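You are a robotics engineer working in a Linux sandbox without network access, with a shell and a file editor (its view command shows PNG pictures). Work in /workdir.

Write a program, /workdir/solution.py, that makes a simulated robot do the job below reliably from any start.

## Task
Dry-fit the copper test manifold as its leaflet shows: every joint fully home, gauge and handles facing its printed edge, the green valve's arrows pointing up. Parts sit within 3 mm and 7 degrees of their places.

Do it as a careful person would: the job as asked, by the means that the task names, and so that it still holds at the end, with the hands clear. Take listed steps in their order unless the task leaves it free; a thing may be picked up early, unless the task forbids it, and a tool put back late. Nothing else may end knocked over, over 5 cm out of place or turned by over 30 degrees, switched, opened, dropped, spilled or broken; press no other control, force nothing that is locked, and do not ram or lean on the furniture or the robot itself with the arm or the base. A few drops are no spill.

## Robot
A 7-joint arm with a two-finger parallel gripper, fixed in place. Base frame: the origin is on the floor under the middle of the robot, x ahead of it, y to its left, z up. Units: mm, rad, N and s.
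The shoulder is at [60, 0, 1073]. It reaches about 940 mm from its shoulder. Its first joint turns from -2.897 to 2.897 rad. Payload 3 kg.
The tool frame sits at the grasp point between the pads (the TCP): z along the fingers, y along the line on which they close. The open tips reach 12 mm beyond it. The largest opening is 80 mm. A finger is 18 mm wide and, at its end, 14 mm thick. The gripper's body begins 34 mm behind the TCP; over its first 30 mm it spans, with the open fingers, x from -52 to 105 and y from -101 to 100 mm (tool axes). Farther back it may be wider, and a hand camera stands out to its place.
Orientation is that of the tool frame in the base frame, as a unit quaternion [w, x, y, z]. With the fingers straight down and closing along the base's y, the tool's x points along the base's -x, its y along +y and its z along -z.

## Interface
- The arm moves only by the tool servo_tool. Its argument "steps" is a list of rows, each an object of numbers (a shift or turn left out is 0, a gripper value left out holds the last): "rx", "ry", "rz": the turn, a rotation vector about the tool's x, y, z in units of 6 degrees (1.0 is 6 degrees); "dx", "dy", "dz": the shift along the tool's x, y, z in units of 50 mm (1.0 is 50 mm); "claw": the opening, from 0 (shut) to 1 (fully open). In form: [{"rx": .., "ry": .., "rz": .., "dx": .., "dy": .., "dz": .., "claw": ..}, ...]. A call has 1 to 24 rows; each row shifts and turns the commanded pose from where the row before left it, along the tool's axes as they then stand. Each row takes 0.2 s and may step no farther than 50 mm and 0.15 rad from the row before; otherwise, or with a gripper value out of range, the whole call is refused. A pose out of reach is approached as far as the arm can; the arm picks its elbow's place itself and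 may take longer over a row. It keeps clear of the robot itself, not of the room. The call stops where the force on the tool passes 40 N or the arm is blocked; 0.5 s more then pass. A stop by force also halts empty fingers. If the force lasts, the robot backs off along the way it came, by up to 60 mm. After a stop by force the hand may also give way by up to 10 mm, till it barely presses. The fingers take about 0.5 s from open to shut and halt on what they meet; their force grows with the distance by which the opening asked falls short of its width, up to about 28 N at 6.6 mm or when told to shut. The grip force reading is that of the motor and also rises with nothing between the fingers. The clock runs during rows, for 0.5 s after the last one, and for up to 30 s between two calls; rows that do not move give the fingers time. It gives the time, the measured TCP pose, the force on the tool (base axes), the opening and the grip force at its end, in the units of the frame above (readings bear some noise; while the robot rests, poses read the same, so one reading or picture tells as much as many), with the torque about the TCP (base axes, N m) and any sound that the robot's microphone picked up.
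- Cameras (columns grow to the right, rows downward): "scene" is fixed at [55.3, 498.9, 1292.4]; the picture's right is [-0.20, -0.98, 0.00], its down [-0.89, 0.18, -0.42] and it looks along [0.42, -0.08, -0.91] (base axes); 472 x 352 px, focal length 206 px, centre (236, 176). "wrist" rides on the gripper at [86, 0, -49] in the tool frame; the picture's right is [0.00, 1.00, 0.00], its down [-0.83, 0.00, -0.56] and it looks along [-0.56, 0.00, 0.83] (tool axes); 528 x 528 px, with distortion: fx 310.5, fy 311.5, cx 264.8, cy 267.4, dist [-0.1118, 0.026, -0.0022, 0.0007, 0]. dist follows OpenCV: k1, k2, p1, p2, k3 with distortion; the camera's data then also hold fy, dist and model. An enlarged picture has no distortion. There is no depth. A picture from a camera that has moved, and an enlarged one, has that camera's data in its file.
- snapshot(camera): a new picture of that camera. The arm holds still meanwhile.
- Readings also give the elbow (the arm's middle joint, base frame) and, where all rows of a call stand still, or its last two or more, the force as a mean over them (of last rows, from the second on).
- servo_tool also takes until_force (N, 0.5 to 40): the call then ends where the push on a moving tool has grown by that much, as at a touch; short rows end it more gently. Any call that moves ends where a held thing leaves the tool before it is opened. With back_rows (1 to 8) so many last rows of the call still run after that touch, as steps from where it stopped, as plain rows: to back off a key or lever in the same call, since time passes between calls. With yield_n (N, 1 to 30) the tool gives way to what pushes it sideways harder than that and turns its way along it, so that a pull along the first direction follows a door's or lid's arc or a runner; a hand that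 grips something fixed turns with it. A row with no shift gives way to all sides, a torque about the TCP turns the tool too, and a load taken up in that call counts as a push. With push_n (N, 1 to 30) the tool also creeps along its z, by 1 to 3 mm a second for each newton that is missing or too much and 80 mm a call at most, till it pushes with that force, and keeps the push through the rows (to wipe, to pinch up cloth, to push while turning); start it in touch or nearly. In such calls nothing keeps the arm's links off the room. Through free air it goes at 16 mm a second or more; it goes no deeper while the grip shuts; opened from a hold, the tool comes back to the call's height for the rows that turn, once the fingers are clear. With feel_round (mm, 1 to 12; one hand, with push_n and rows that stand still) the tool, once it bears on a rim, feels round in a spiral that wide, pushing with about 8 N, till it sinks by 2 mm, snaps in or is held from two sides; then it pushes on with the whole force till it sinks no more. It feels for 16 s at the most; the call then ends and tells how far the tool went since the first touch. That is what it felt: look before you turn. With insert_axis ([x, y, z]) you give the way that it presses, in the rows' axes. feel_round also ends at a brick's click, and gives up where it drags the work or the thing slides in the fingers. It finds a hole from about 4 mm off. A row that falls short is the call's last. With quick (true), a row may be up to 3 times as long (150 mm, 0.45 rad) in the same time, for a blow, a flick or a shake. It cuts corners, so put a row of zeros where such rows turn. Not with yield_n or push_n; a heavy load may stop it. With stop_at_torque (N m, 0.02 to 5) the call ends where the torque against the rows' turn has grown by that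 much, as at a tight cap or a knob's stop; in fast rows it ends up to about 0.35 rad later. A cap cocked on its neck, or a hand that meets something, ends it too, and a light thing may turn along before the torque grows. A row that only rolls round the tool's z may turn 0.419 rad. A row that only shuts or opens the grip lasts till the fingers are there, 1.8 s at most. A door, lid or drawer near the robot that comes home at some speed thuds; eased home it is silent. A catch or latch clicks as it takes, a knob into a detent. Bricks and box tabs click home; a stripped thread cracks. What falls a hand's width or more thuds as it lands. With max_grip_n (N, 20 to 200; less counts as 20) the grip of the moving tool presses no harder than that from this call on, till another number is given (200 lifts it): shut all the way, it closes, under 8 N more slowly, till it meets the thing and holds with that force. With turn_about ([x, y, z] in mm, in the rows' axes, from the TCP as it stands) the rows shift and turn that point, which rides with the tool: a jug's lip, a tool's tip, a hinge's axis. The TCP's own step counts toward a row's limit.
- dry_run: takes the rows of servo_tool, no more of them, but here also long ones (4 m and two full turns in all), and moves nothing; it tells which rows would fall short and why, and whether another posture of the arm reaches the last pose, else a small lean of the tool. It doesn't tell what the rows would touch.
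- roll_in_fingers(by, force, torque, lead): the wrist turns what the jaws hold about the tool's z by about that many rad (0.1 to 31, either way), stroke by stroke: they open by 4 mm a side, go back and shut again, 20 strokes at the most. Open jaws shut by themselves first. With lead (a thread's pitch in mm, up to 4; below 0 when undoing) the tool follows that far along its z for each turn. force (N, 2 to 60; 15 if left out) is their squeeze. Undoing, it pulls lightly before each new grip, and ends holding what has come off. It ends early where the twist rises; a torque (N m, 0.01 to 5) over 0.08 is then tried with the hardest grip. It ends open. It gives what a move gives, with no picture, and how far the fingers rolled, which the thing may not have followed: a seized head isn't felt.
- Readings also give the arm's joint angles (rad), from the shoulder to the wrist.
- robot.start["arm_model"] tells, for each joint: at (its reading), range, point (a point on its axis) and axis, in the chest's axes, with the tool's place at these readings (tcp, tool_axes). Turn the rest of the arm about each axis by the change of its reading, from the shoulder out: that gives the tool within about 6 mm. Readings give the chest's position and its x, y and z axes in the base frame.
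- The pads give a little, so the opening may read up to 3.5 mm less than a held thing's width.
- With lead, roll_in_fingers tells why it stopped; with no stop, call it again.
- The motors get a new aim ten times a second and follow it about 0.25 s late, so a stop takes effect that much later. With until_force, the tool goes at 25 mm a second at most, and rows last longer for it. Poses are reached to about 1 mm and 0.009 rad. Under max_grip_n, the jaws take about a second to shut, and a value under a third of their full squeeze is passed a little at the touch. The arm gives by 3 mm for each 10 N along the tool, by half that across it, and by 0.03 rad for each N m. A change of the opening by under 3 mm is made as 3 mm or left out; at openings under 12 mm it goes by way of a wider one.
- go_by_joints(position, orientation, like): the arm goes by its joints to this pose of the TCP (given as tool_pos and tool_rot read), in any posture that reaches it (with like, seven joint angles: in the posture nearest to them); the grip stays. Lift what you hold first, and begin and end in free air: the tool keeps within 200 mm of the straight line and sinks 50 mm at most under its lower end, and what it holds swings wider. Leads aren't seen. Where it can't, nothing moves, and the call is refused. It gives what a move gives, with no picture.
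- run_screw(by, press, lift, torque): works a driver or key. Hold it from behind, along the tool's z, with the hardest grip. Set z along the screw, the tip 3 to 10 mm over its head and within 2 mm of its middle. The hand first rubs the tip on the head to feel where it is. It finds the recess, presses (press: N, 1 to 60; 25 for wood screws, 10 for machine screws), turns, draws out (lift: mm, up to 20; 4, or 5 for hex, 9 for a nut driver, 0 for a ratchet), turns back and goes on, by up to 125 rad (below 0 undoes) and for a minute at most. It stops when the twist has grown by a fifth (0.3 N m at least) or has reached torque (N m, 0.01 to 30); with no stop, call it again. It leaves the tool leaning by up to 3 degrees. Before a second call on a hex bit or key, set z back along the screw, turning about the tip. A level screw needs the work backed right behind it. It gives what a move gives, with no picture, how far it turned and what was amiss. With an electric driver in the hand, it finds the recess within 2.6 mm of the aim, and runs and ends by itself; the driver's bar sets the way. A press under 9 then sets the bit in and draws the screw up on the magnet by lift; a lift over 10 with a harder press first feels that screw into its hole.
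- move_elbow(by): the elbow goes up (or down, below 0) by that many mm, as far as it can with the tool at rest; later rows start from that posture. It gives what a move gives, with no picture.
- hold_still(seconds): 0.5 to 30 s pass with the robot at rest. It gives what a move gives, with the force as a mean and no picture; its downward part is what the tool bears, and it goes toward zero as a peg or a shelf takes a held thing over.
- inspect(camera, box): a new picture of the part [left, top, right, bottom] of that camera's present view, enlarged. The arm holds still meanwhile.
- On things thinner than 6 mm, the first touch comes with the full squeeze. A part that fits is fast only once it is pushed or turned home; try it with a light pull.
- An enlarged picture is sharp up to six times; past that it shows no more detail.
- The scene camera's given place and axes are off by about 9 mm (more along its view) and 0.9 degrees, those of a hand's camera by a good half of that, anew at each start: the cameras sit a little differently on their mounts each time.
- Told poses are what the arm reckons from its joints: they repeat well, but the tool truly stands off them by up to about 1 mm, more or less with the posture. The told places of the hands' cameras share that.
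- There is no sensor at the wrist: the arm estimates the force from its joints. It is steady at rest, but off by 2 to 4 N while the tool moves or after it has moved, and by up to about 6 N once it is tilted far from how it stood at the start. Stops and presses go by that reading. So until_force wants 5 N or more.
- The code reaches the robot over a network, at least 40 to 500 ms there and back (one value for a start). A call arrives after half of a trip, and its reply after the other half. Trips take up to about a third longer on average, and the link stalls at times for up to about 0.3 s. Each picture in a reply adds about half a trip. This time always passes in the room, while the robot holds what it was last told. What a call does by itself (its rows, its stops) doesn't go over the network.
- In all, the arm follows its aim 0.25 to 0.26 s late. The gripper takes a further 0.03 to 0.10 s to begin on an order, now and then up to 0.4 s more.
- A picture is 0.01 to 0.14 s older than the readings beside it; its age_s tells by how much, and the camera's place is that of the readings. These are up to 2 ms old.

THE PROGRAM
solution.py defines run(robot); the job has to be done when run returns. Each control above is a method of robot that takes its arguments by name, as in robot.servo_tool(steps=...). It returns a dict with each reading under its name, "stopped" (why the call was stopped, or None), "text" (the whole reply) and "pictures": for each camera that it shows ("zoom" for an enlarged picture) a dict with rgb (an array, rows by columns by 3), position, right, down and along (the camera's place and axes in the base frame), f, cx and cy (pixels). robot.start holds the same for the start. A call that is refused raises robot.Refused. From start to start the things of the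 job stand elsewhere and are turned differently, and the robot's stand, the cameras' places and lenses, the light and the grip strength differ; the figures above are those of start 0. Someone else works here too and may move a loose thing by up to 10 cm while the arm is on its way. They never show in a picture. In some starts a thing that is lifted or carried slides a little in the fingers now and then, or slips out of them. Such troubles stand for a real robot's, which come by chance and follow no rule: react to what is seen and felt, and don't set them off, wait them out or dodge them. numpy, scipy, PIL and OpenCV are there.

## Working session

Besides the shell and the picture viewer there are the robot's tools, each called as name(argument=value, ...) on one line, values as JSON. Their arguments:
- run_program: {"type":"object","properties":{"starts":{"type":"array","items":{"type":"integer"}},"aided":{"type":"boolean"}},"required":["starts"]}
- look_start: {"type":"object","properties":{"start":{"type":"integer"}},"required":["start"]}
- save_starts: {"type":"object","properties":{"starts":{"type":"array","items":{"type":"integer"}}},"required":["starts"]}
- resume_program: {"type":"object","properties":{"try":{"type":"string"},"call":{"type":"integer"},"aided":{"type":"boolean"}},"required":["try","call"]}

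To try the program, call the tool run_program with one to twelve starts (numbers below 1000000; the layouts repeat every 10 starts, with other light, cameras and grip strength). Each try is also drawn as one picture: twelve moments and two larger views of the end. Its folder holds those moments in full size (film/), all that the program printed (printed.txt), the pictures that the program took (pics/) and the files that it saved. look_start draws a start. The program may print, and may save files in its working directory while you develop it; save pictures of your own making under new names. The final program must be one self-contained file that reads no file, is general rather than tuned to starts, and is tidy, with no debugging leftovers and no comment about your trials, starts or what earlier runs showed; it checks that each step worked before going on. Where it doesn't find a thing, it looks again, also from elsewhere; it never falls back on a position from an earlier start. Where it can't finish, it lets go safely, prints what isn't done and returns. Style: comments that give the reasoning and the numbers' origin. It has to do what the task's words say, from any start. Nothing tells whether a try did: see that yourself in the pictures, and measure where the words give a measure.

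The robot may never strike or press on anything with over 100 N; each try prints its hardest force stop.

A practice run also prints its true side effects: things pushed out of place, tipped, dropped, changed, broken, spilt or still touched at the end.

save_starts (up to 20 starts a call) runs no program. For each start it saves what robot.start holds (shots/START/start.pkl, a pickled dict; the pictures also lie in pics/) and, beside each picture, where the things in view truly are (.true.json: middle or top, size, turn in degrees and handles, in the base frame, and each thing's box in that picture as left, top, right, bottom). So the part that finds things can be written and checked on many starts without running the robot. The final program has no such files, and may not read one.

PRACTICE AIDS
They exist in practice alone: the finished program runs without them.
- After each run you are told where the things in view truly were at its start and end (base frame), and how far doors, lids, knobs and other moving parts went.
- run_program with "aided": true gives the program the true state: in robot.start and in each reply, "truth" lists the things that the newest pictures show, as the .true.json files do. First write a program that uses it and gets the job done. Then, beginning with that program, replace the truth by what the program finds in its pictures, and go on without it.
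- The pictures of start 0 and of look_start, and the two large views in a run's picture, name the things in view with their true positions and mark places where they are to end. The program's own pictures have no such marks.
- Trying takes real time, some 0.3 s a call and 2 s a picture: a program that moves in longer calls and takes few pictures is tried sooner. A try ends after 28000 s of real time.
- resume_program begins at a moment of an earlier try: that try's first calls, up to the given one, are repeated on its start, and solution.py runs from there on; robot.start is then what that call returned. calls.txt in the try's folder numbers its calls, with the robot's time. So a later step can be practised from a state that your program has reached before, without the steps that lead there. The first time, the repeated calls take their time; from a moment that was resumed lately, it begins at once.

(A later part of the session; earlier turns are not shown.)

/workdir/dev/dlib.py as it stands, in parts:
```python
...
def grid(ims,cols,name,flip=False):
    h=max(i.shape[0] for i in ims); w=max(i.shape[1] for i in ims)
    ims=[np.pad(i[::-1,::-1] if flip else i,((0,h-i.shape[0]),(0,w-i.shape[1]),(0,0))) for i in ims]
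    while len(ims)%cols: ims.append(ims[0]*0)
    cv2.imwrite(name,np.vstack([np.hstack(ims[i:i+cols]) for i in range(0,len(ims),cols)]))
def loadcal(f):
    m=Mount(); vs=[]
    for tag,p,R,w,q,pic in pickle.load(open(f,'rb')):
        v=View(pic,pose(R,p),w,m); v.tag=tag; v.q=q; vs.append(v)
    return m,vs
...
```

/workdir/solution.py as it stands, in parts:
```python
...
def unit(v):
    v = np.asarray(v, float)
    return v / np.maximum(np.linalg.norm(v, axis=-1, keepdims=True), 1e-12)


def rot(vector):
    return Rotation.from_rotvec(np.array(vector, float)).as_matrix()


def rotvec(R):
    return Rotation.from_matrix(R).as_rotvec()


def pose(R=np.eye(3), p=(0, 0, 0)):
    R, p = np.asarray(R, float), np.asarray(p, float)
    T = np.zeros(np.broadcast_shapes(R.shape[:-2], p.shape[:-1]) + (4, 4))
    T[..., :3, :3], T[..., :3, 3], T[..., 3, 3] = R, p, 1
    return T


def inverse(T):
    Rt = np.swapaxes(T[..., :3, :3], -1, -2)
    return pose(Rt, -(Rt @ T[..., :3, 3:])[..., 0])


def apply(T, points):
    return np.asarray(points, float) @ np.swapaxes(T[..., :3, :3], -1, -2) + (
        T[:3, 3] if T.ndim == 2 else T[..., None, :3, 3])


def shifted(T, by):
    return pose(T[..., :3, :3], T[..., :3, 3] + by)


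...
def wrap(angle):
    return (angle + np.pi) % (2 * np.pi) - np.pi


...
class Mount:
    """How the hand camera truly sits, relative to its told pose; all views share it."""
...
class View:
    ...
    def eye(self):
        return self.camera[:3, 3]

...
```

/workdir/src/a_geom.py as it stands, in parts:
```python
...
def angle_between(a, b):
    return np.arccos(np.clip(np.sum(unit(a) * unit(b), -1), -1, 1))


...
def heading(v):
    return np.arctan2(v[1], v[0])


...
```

View /workdir/runs/008_start2/film.png

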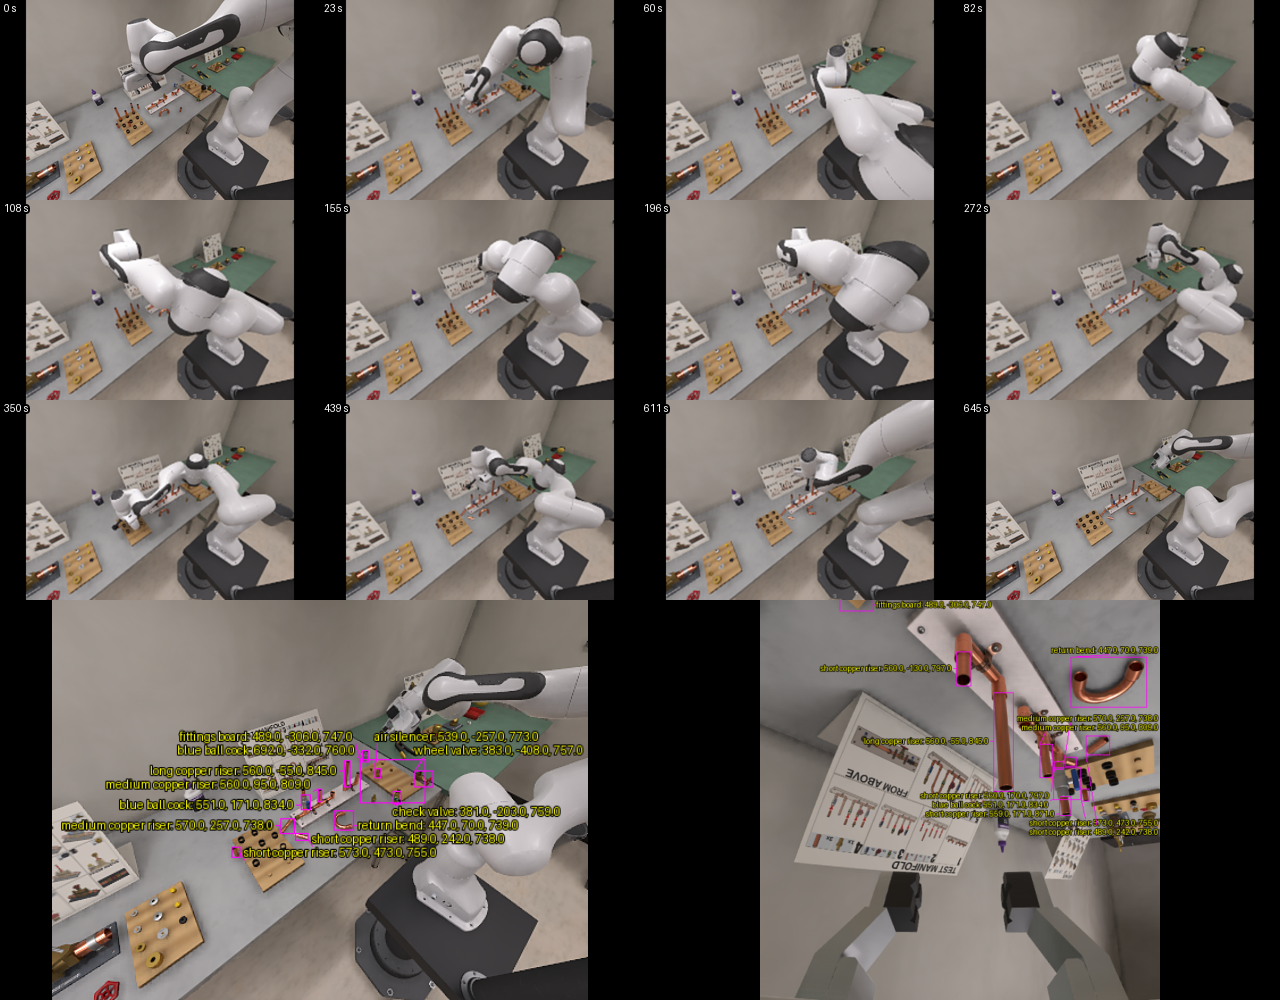

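```bash
cd /workdir; grep -v "out of reach" runs/008_start2/printed.txt | cut -c1-130 | sed -n 38,70p; grep -n "left the tool" runs/008_start2/printed.txt | cut -c1-80; head -30 runs/008_start2/calls.txt | cut -c1-150; python - <<'EOF'
import sys; sys.path.insert(0,'dev')
from dlib import *
m,vs=loadcal('runs/008_start2/cal.pkl')
print([ (i,v.tag) for i,v in enumerate(vs)][:60])
sel=[v for v in vs if v.tag.split()[0] in('s1','hose','gauge','long','m3','cock1') and v.tag.split()[-1] in ('pre','held','over')][:18]
ims=[]
for v in sel:
    im=cv2.resize(v.rgb[::-1,::-1,::-1],(264,264),interpolation=cv2.INTER_AREA); cv2.putText(im,v.tag,(4,14),0,0.5,(0,255,255),1); ims.append(im)
grid(ims,6,'view/m.png')
EOF
```

```text
   truth blue ball cock [550.0, 170.0, 834.0] -89.0 1 [803.0, 864.0]
cock5 grip [592.8, 32.4, 1019.9] F [-0.2, 1.5, -0.7] w 0.0 32.9
  in [560.1, -129.4, 858.4] F [-1.3, 0.1, 0.3] w 0.0 33.5
   short by -2.6
   truth short copper riser [560.0, -130.0, 797.0] 29.0 0 [772.0, 822.0]
wheel grip [530.5, -172.4, 1015.3] F [-2.0, 0.0, 0.0] w 0.0 33.5
  in [558.8, 95.8, 877.9] F [-1.6, 0.9, 0.2] w 0.0 33.8
   short by -4.1
   truth medium copper riser [560.0, 95.0, 809.0] -90.0 0 [772.0, 847.0]
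check grip [510.8, 19.7, 1018.7] F [0.0, 0.0, -0.7] w 0.0 32.8
   short by 63.3
   short by 25.2 [-26.9   1.5]
   truth long copper riser [560.0, -55.0, 845.0] -91.0 0 [772.0, 919.0]
s1b grip [686.1, 299.9, 769.3] F [-1.1, 1.5, -1.0] w 14.8 43.1
  in [559.6, 170.2, 884.4] F [-0.2, -0.2, 2.5] w 15.3 43.1
   short by -1.6
   truth short copper riser [559.0, 171.0, 871.0] -126.0 1 [846.0, 896.0]
s5b grip [518.6, 401.5, 786.9] F [-0.9, 0.4, 0.3] w 14.8 42.7
   short by 113.2
   short by 64.2 [-40.62359771 390.49908615]
   truth short copper riser [560.0, -130.0, 797.0] 29.0 0 [772.0, 822.0]
s3b grip [564.2, 432.7, 840.1] F [-1.5, 0.9, 0.6] w 0.0 31.5
  in [554.7, 172.3, 885.7] F [-0.4, 11.2, 1.5] w 0.0 32.7 stopped in row 2: the force on the tool changed by as much as was asked;
   short by -23.3
   truth long copper riser [560.0, -55.0, 845.0] -91.0 0 [772.0, 919.0]
hose grip [535.0, 131.1, 998.6] F [-0.4, 0.2, -0.4] w 0.0 33.7
  in [535.5, 118.5, 974.2] F [-1.5, -0.5, -0.9] w 0.0 33.4
   short by 67.2
   short by 38.9 [-25.33820114  23.40045693]
   truth short copper riser [559.0, 171.0, 871.0] -131.0 1 [846.0, 896.0]
gauge grip [412.5, 29.4, 1007.7] F [-0.1, 1.3, 0.8] w 0.0 34.0
  in [559.1, 170.7, 938.1] F [-1.3, -0.3, 0.8] w 0.0 33.2
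   short by -4.9
12:STOP [419.5, -317.2, 947.6] F [-0.4, 1.2, -1.4] w 0.0 32.9 stopped in row 4: 
30:STOP [579.6, 190.0, 1029.2] F [-1.1, 0.1, -0.5] w 0.0 33.6 heard: thud stoppe
120:STOP [530.2, 26.1, 1026.8] F [-0.4, 0.5, 1.6] w 0.0 33.3 out of reach, appro
1 1.2 s servo_tool
2 3.7 s servo_tool
3 5.7 s servo_tool
4 7.3 s servo_tool
5 7.8 s inspect
6 9.5 s servo_tool
7 11.7 s servo_tool
8 12.2 s inspect
9 14.8 s servo_tool
10 16.8 s servo_tool
11 17.3 s inspect
12 19.2 s servo_tool
13 22.7 s servo_tool
14 24.1 s servo_tool
15 25.3 s servo_tool
16 25.8 s inspect
17 28.1 s servo_tool
18 29.9 s servo_tool
19 32.1 s servo_tool
20 33.7 s servo_tool
21 34.2 s inspect
22 35.8 s servo_tool
23 38.0 s servo_tool
24 38.5 s inspect
25 40.9 s servo_tool
26 43.1 s servo_tool
27 45.0 s servo_tool
28 46.4 s servo_tool
29 47.8 s servo_tool
30 50.0 s servo_tool
[(0, 's1 pre'), (1, 's1 held'), (2, 's1 over'), (3, 's1 home'), (4, 'hose pre'), (5, 'hose held'), (6, 'hose'), (7, 'hose'), (8, 'hose'), (9, 'gauge pre'), (10, 'gauge held'), (11, 'gauge'), (12, 'gauge'), (13, 's5 pre'), (14, 's5 held'), (15, 's5 over'), (16, 's5 home'), (17, 'long pre'), (18, 'long held'), (19, 'long over'), (20, 'long home'), (21, 'm3 pre'), (22, 'm3 held'), (23, 'm3 over'), (24, 'm3 home'), (25, 'm2 pre'), (26, 'm2 held'), (27, 'm2 over'), (28, 'm2 home'), (29, 'cock1 pre'), (30, 'cock1 held'), (31, 'cock1 over'), (32, 'cock1 home'), (33, 'cock5 pre'), (34, 'cock5 held'), (35, 'cock5 over'), (36, 'cock5 home'), (37, 'wheel pre'), (38, 'wheel held'), (39, 'wheel over'), (40, 'wheel home'), (41, 'check pre'), (42, 'check held'), (43, 'check over'), (44, 'check home'), (45, 's1b pre'), (46, 's1b held'), (47, 's1b over'), (48, 's1b home'), (49, 's5b pre'), (50, 's5b held'), (51, 's5b over'), (52, 's5b home'), (53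, 's3b pre'), (54, 's3b held'), (55, 's3b over'), (56, 's3b home'), (57, 'hose pre'), (58, 'hose held'), (59, 'hose over')]
```

View /workdir/view/m.png

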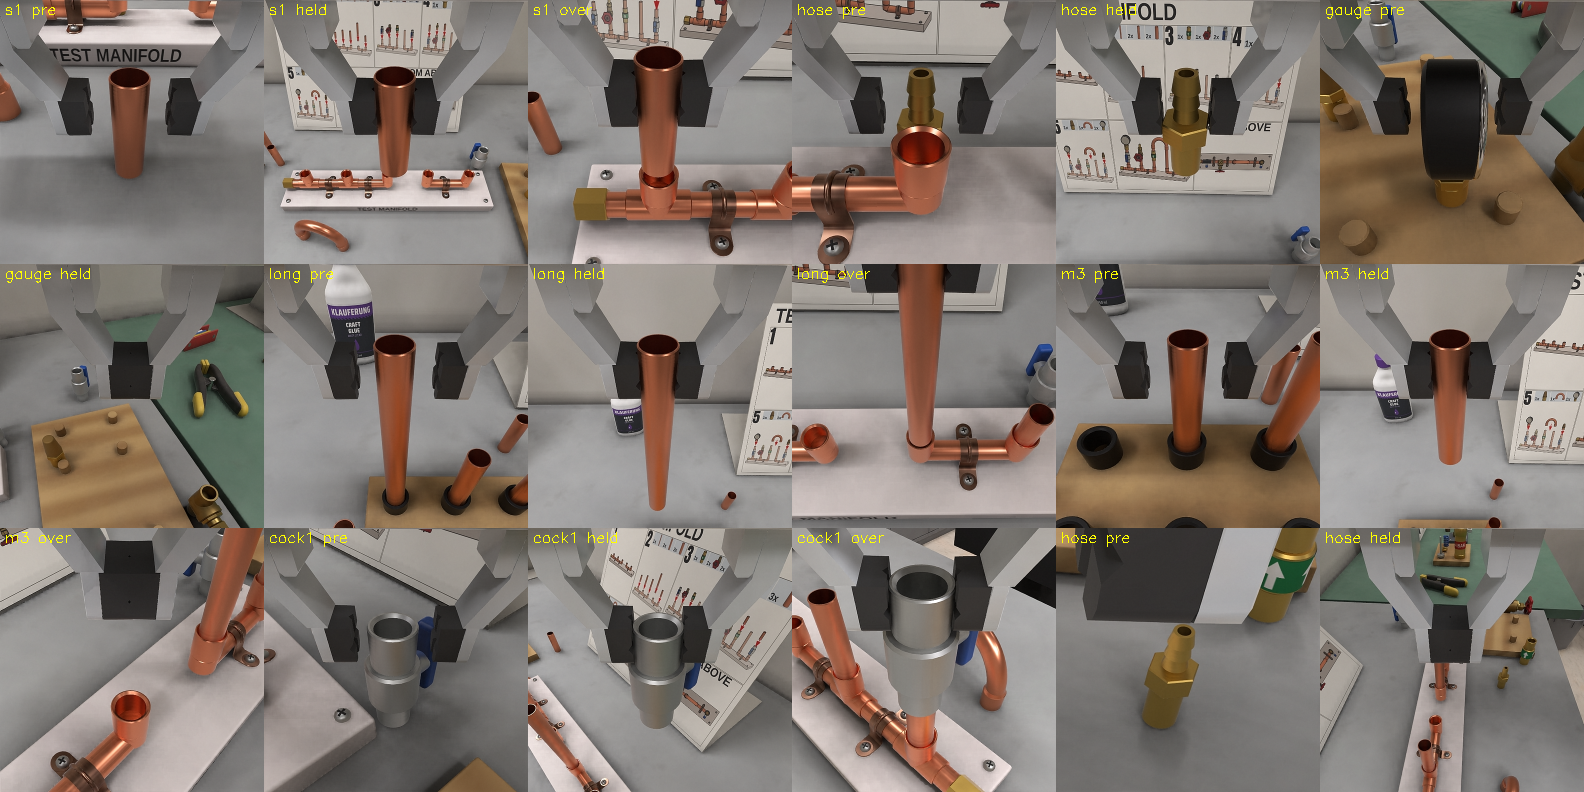

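```bash
cd /workdir; python - <<'EOF'
import sys; sys.path.insert(0,'dev')
from dlib import *
d=pickle.load(open('shots/2/start.pkl','rb'))
print(d['arm_model']); print(d['joint angles'], d['chest position'], d['chest axes'])
m,vs=loadcal('runs/008_start2/cal.pkl')
for v in vs[0:34:2]:
    T=v.tool; print(v.tag.ljust(12),T[:3,3].round(0),'look',round(np.degrees(heading(-T[:3,0]))),'tilt',round(np.degrees(angle_between(T[:3,2],-Z))),np.array(v.q))
for s in range(10): print(s,pickle.load(open(f'shots/{s}/start.pkl','rb'))['joint angles'],pickle.load(open(f'shots/{s}/start.pkl','rb'))['tool_pos'])
EOF
```

```text
{'at': [0.61313, -0.25325, 0.02723, 2.27661, 0.00733, 1.11823, 0.636], 'range': [[-2.86234, 2.86234], [-1.72788, 1.72788], [-2.86234, 2.86234], [0.10472, 3.03687], [-2.86234, 2.86234], [-0.57596, 3.12414], [-3.64774, 2.07694]], 'point': [[60.0, 0.0, 0.0], [60.0, 0.0, 0.0], [-4.8, -45.6, 305.9], [59.2, 2.2, 326.6], [365.7, 229.3, 232.9], [365.7, 229.3, 232.9], [436.5, 281.6, 125.9]], 'axis': [[0.0, 0.0, 1.0], [-0.5754, 0.8179, 0.0], [-0.2049, -0.1442, 0.9681], [-0.5967, 0.8024, -0.0068], [0.7234, 0.5343, -0.4373], [-0.5941, 0.8044, -0.0002], [0.0002, -0.0001, -1.0]], 'slides': [False, False, False, False, False, False, False], 'tcp': [436.5, 281.6, 25.9], 'tool_axes': [[-1.0, -0.0002, -0.0002], [-0.0002, 1.0, -0.0001], [0.0002, -0.0001, -1.0]]}
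[0.613, -0.253, 0.028, 2.276, 0.007, 1.119, 0.635] [0.0, 0.0, 1073.0] [[1.0, -0.0002, 0.0], [0.0002, 1.0, 0.0], [0.0, 0.0, 1.0]]
s1 pre       [392.   9. 770.] look 0 tilt 0 [ 0.2   0.25 -0.06  2.86  0.46  0.03 -0.31]
s1 over      [560. 171. 837.] look 0 tilt 0 [ 0.51  0.35 -0.17  2.3   0.12  0.5   0.24]
hose pre     [589.  20. 788.] look 0 tilt 0 [ 0.3   0.48 -0.23  2.27  0.27  0.41 -0.15]
hose         [410. -70. 826.] look -60 tilt 34 [-1.39 -1.12  2.04  2.79  1.79  0.4   0.08]
hose         [ 384. -140.  827.] look 20 tilt 34 [-1.94 -0.83  1.67  2.89  2.04  1.15 -2.28]
gauge held   [ 420. -317.  948.] look -22 tilt 0 [-2.32 -1.    1.5   2.35  1.1   1.23 -1.09]
gauge        [ 329.   15. 1029.] look -72 tilt 16 [-0.88 -1.71  1.03  2.91  0.95  1.57  0.55]
s5 held      [ 639.  263. 1030.] look -60 tilt 0 [-1.64 -1.13  1.54  1.69  1.13  1.55  0.85]
s5 home      [ 559. -131.  846.] look 0 tilt 0 [-2.13 -0.9   1.89  2.25  1.15  0.95 -0.99]
long held    [ 608.  433. 1071.] look 0 tilt 0 [-1.64 -1.03  1.7   1.33  1.01  1.59  0.21]
long home    [560. -56. 945.] look 0 tilt 0 [-1.78 -0.79  1.6   2.29  0.95  1.07 -0.76]
m3 held      [ 604.  381. 1028.] look 0 tilt 0 [-1.55 -0.99  1.71  1.58  0.99  1.45  0.08]
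m3 home      [560.  21. 868.] look -48 tilt 0 [-1.71 -1.06  1.73  2.29  1.26  1.13  0.07]
m2 held      [ 606.  325. 1030.] look 0 tilt 0 [-1.52 -0.97  1.65  1.71  0.98  1.43 -0.02]
m2 home      [562.  95. 872.] look 0 tilt 0 [-1.62 -0.93  1.78  2.26  1.15  1.04 -0.56]
cock1 held   [ 625. -172. 1030.] look 49 tilt 0 [-2.24 -0.59  1.77  1.93  0.63  1.18 -1.57]
cock1 home   [560. 170. 890.] look -135 tilt 0 [-0.67  0.42  0.99  2.27 -0.55  0.71 -3.21]
0 [1.028, -0.426, 0.607, 2.552, 0.291, 0.967, 1.424] [26.1, 412.9, 1028.8]
1 [0.4, -0.63, -0.002, 2.601, -0.002, 1.171, 0.398] [387.0, 136.7, 1096.6]
2 [0.613, -0.253, 0.028, 2.276, 0.007, 1.119, 0.635] [436.6, 281.4, 1098.8]
3 [0.335, -0.307, 0.019, 2.519, 0.007, 0.93, 0.349] [461.8, 148.3, 1028.9]
4 [1.044, -0.485, 0.628, 2.522, 0.323, 1.047, 1.449] [3.2, 407.2, 1052.0]
5 [1.169, -0.339, 0.333, 2.475, 0.131, 0.991, 1.415] [83.0, 431.7, 1048.1]
6 [1.346, -0.175, 0.009, 2.307, 0.002, 1.009, 1.353] [163.9, 471.8, 1057.0]
7 [-0.051, -0.382, -0.288, 2.683, -0.147, 0.833, -0.222] [428.3, -126.6, 990.4]
8 [0.527, -0.368, 0.007, 2.447, 0.003, 1.063, 0.532] [427.4, 217.4, 1075.7]
9 [0.648, -0.059, 0.005, 2.293, 0.002, 0.908, 0.653] [461.7, 306.4, 1015.4]
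```

```bash
cd /workdir; cat > src/d_arm.py <<'EOF'


# ----------------------------------------------------------------------------- arm

def downward(look, lean=0.0):
    """Fingers down with the camera looking toward the heading `look`; `lean` swings the
    fingertips that way."""
    return rot(Z * look) @ rot(-Y * lean) @ np.diag([-1.0, 1.0, -1.0])


class Chain:
    """The arm's kinematics from the model that the robot reports, for many postures at once."""

    def __init__(self, start):
        model = start['arm_model']
        chest = pose(np.array(start['chest axes']).T, start['chest position'])
        self.at = np.array(model['at'])
        self.low, self.high = np.array(model['range']).T
        self.points = apply(chest, model['point'])
        self.axes = unit(np.array(model['axis']) @ chest[:3, :3].T)
        self.tool = chest @ pose(Rotation.from_matrix(np.array(model['tool_axes']).T).as_matrix(),
                                 model['tcp'])
        self.shoulder = self.points[0]

    def forward(self, q):
        """The tool's pose, and a point on each joint's axis with that axis."""
        T, points, axes = np.tile(np.eye(4), (len(q), 1, 1)), [], []
        for point, axis, turn in zip(self.points, self.axes, (q - self.at).T):
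            points.append(T[:, :3, :3] @ point + T[:, :3, 3])
            axes.append(T[:, :3, :3] @ axis)
            R = rot(np.outer(turn, axis))
            T = T @ pose(R, point - R @ point)
        return T @ self.tool, np.stack(points, 1), np.stack(axes, 1)

    def room(self, q):
        """How far the nearest joint is from its end."""
        return np.minimum(q - self.low, self.high - q).min(-1)

    def solve(self, q, goals, rounds, tidy=0.0):
        """Damped least squares from q toward the goals. With `tidy` the spare freedom keeps the
        elbow up and the joints off their ends. Gives the postures and what is left over (mm,
        a turn counting as its arc at 300 mm)."""
        for i in range(rounds + 1):
            T, points, axes = self.forward(q)
            miss = np.hstack([goals[:, :3, 3] - T[:, :3, 3],
                              300 * rotvec(goals[:, :3, :3] @ np.swapaxes(T[:, :3, :3], 1, 2))])
            left = np.linalg.norm(miss, axis=1)
            if i == rounds:
                return q, left
            Jt = np.concatenate([np.cross(axes, T[:, None, :3, 3] - points), 300 * axes], 2)
            J = np.swapaxes(Jt, 1, 2)
            undo = Jt @ np.linalg.inv(J @ Jt + np.eye(6) * (25 + 0.02 * left[:, None, None] ** 2))
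            wish = np.maximum(self.low + 0.6 - q, 0) - np.maximum(q - self.high + 0.6, 0)
            wish[:, 2] -= 0.4 * q[:, 2]
            wish *= tidy * (i < rounds - 3)
            step = wish + (undo @ (miss[..., None] - J @ wish[..., None]))[..., 0]
            q = np.clip(q + step / np.maximum(np.abs(step).max(1, keepdims=True) / 0.5, 1), self.low, self.high)

    def postures(self, goals):
        """An elbow-up posture for each tool pose and its room; no room where it's out of reach."""
        azimuth = heading((goals[:, :3, 3] - 200 * goals[:, :3, 2] - self.shoulder).T)
        roll = self.roll(goals)
        best, merit = np.zeros((len(goals), 7)), np.full(len(goals), -1.0)
        for wrist in (0.0, 1.2, -1.2):
            q = np.tile([0, 0.3, 0, 2.0, wrist, 0.8, 0], (len(goals), 1))
            q[:, 0], q[:, 6] = azimuth, np.clip(-roll - wrist * 0.7, self.low[6], self.high[6])
            q, left = self.solve(q, goals, 22, tidy=0.6)
            worth = np.where(left < 1, np.minimum(self.room(q), 0.5) - 0.05 * np.abs(q[:, 2]), -1)
            best[worth > merit], merit = q[worth > merit], np.maximum(merit, worth)
        return best, np.where(merit > -1, self.room(best), 0)

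    def polar(self, T):
        """A tool pose as azimuth, radius and height about the shoulder, its lean (two numbers,
        along and across the radius) and its roll. The roll is wrapped opposite the middle of the
        last joint's range, so that going straight between such numbers never winds the wrist up."""
        offset = T[..., :3, 3] - self.shoulder
        azimuth = np.arctan2(offset[..., 1], offset[..., 0])
        R = rot(-azimuth[..., None] * Z) @ T[..., :3, :3]
        lean = unit(np.cross(-Z, R[..., 2])) * angle_between(-Z, R[..., 2])[..., None]
        upright = rot(-lean) @ R
        middle = -(self.low[6] + self.high[6]) / 2
        roll = middle + wrap(np.arctan2(-upright[..., 1, 0], -upright[..., 0, 0]) - middle)
        return np.stack([azimuth, np.hypot(offset[..., 0], offset[..., 1]), T[..., 2, 3],
                         lean[..., 0], lean[..., 1], roll], -1)

    def roll(self, T):
        return self.polar(T)[..., 5]

    def cartesian(self, numbers):
        azimuth, radius, height, u, v, roll = numbers.T
        R = (rot(np.outer(azimuth, Z)) @ rot(np.column_stack([u, v, 0 * u])) @ rot(np.outer(roll, Z))
             @ downward(0))
        return pose(R, np.column_stack([self.shoulder[0] + radius * np.cos(azimuth),
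                                        self.shoulder[1] + radius * np.sin(azimuth), height]))

    def arc(self, a, b, pitch=25.0):
        """Poses from a to b, going round the robot rather than past it."""
        a, b = self.polar(a), self.polar(b)
        span = np.abs(b - a) * [max(a[1], b[1]), 1, 1, 200, 200, 200]
        n = int(np.ceil(max(np.linalg.norm(span[:3]), np.linalg.norm(span[3:]), 1) / pitch))
        return self.cartesian(a + np.outer(np.linspace(0, 1, n + 1), b - a))

    def follow(self, q, path):
        """The postures along a path if the joints move as little as they can; None if it fails."""
        postures, q = [], np.array([q], float)
        for goal in path:
            q, left = self.solve(q, goal[None], 3)
            if left[0] > 3:
                return None
            postures.append(q[0])
        return np.array(postures)


def line(a, b, pitch=25.0):
    """Poses along the straight way from a to b, a turn counting as its arc at 200 mm."""
    turn, shift = rotvec(b[:3, :3] @ a[:3, :3].T), b[:3, 3] - a[:3, 3]
    n = int(np.ceil(max(np.linalg.norm(shift), 200 * np.linalg.norm(turn), 1e-3) / pitch))
    s = np.linspace(0, 1, n + 1)
    return pose(rot(np.outer(s, turn)) @ a[:3, :3], a[:3, 3] + np.outer(s, shift))


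def rows_along(path):
    """servo_tool's rows from pose to pose: shifts in units of 50 mm, turns in units of 6 degrees."""
    steps = inverse(path[:-1]) @ path[1:]
    values = np.hstack([steps[:, :3, 3] / 50, rotvec(steps[:, :3, :3]) / np.radians(6)])
    return [dict(zip(('dx', 'dy', 'dz', 'rx', 'ry', 'rz'), map(float, row))) for row in values]
EOF
cat > dev/x1.py <<'EOF'
import pickle
CAM = pose([[0, -.8266, -.5627], [1, 0, 0], [0, -.5627, .8266]], [85.9, 0, -48.3])
class C:
    def __init__(s,robot): s.r=robot; s.last=robot.start; s.ch=Chain(robot.start); s.log=[]; s.mount=Mount(); s.moves=[]
    @property
    def T(s):
        w,x,y,z=s.last['tool_rot']; return pose(Rotation.from_quat([x,y,z,w]).as_matrix(),s.last['tool_pos'])
    def path(s,P,**kw):
        rows=rows_along(P); q0=s.last['joint angles']
        for i in range(0,len(rows),24):
            s.last=s.r.servo_tool(steps=rows[i:i+24],**kw)
            if s.last['stopped'] or 'short' in s.last['text']: print('STOP',s.last['text'][-160:]); break
        s.moves.append((q0,P,s.last['joint angles']))
    def arc(s,T): s.path(s.ch.arc(s.T,T,27))
    def joints(s,T):
        q,room=s.ch.postures(T[None]); x,y,z,w=Rotation.from_matrix(T[:3,:3]).as_quat()
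        t=s.last['t']; s.last=s.r.go_by_joints(position=T[:3,3].tolist(),orientation=[w,x,y,z],like=q[0].tolist())
        print('joints',q[0].round(2),s.last['joint angles'],round(s.last['t']-t,1),(s.T[:3,3]-T[:3,3]).round(1))
    def pic(s,tag,box=None):
        r=s.r.inspect(camera='wrist',box=[int(b) for b in box]) if box is not None else s.r.snapshot(camera='wrist')
        p=r['pictures']['zoom' if box is not None else 'wrist']
        s.log.append((tag,s.T[:3,3],s.T[:3,:3],s.last['grip_width'],s.last['joint angles'],p))
    def station(s,az,r,z,pitch):
        R=downward(az,np.radians(55.76-pitch)); eye=np.array([*(s.ch.shoulder[:2]+r*np.array([np.cos(az),np.sin(az)])),z])
        return pose(R,eye-R@CAM[:3,3])
def run(robot):
    a=C(robot)
    az0=np.radians(0 if a.ch.polar(a.T)[0]<9 and AZ(robot)==0 else 45)
    a.path(line(a.T,shifted(a.T,Z*max(0,1070-a.T[2,3])+1)))
    first=True
    for ring,(r,z,pitch,azs) in enumerate(((300,1110,58,(-55,-33,-11,11,33,55)),(540,1130,82,(50,30,10,-10,-30,-50)))):
        for d in azs:
            T=a.station(az0+np.radians(d),r,z,pitch)
            if first: a.joints(T); a.pic('pads80',[90,264,440,528][:1]+[178,440,528]); first=False
            else: a.arc(T)
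            a.pic(f'w{ring}')
    a.last=robot.servo_tool(steps=[{'claw':0.3}]); a.pic('pads24',[165,320,365,520])
    pickle.dump(a.log,open('cal.pkl','wb')); pickle.dump(a.moves,open('moves.pkl','wb'))
def AZ(robot):
    t=np.array([t['centre'] for t in robot.start['truth'] if 'riser' not in t['name'] or 1]); l=[t['centre'] for t in robot.start['truth'] if 'long' in t['name']]
    y=[t['yaw'] for t in robot.start['truth'] if 'long' in t['name'] or 'medium' in t['name']]
    return 0 if y[0]<-70 else 45
EOF
cat src/*.py dev/x1.py > solution.py; python - <<'EOF'
import sys; sys.path.insert(0,'/workdir/dev')
from dlib import *
exec(open('/workdir/dev/x1.py').read())
class R: pass
for s in range(10):
    d=pickle.load(open(f'/workdir/shots/{s}/start.pkl','rb'))
    th=json.load(open(f'/workdir/shots/{s}/pics/000_scene.true.json'))['things']
    print(s,[(t['name'][:4],t['yaw']) for t in th if 'long' in t['name'] or 'medium' in t['name']])
r=R(); r.start=d; a=C(r)
T=np.array([a.station(np.radians(d),r,z,p) for r,z,p in ((300,1110,58),(540,1130,82)) for d in (-55,0,100)])
t=time.time(); q,room=a.ch.postures(T); print(time.time()-t); print(q,room,T[:,:3,3])
print(np.abs(a.ch.cartesian(a.ch.polar(T))-T).max())
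t=time.time(); P=a.ch.arc(T[0],T[5]); f=a.ch.follow(q[0],P); print(time.time()-t,len(P),f[-1])
EOF
```

```text
0 [('medi', -45.0), ('medi', -45.0), ('long', -45.0)]
1 [('medi', -45.0), ('medi', -45.0), ('long', -45.0)]
2 [('medi', -90.0), ('medi', -90.0), ('long', -90.0)]
3 [('medi', -79.0), ('medi', -79.0), ('long', -79.0)]
4 [('medi', -38.0), ('medi', -38.0), ('long', -38.0)]
5 [('medi', -38.0), ('medi', -38.0), ('long', -38.0)]
6 [('medi', -51.0), ('medi', -51.0), ('long', -51.0)]
7 [('medi', -90.0), ('medi', -90.0), ('long', -90.0)]
8 [('medi', -90.0), ('medi', -90.0), ('long', -90.0)]
9 [('medi', -82.0), ('medi', -82.0), ('long', -82.0)]
0.025319576263427734
[[-0.96 -0.47  0.    2.57 -0.    1.08  0.  ]
 [ 0.   -0.47  0.    2.57 -0.    1.08  0.  ]
 [ 1.75 -0.47  0.    2.57 -0.    1.08  0.  ]
 [-0.96  0.47  0.    1.42 -0.    1.71  0.  ]
 [ 0.    0.47  0.    1.42 -0.    1.71  0.  ]
 [ 1.75  0.47  0.    1.42 -0.    1.71  0.  ]] [0.47 0.47 0.47 1.25 1.25 1.12] [[ 280.22 -314.52 1058.38]
 [ 443.95   -0.01 1058.38]
 [  -6.67  378.1  1058.38]
 [ 401.68 -487.98 1048.7 ]
 [ 655.69   -0.01 1048.7 ]
 [ -43.44  586.63 1048.7 ]]
5.684341886080802e-14
0.07314825057983398 67 [ 1.02  0.72  1.04  1.39 -0.48  1.81  0.32]
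```

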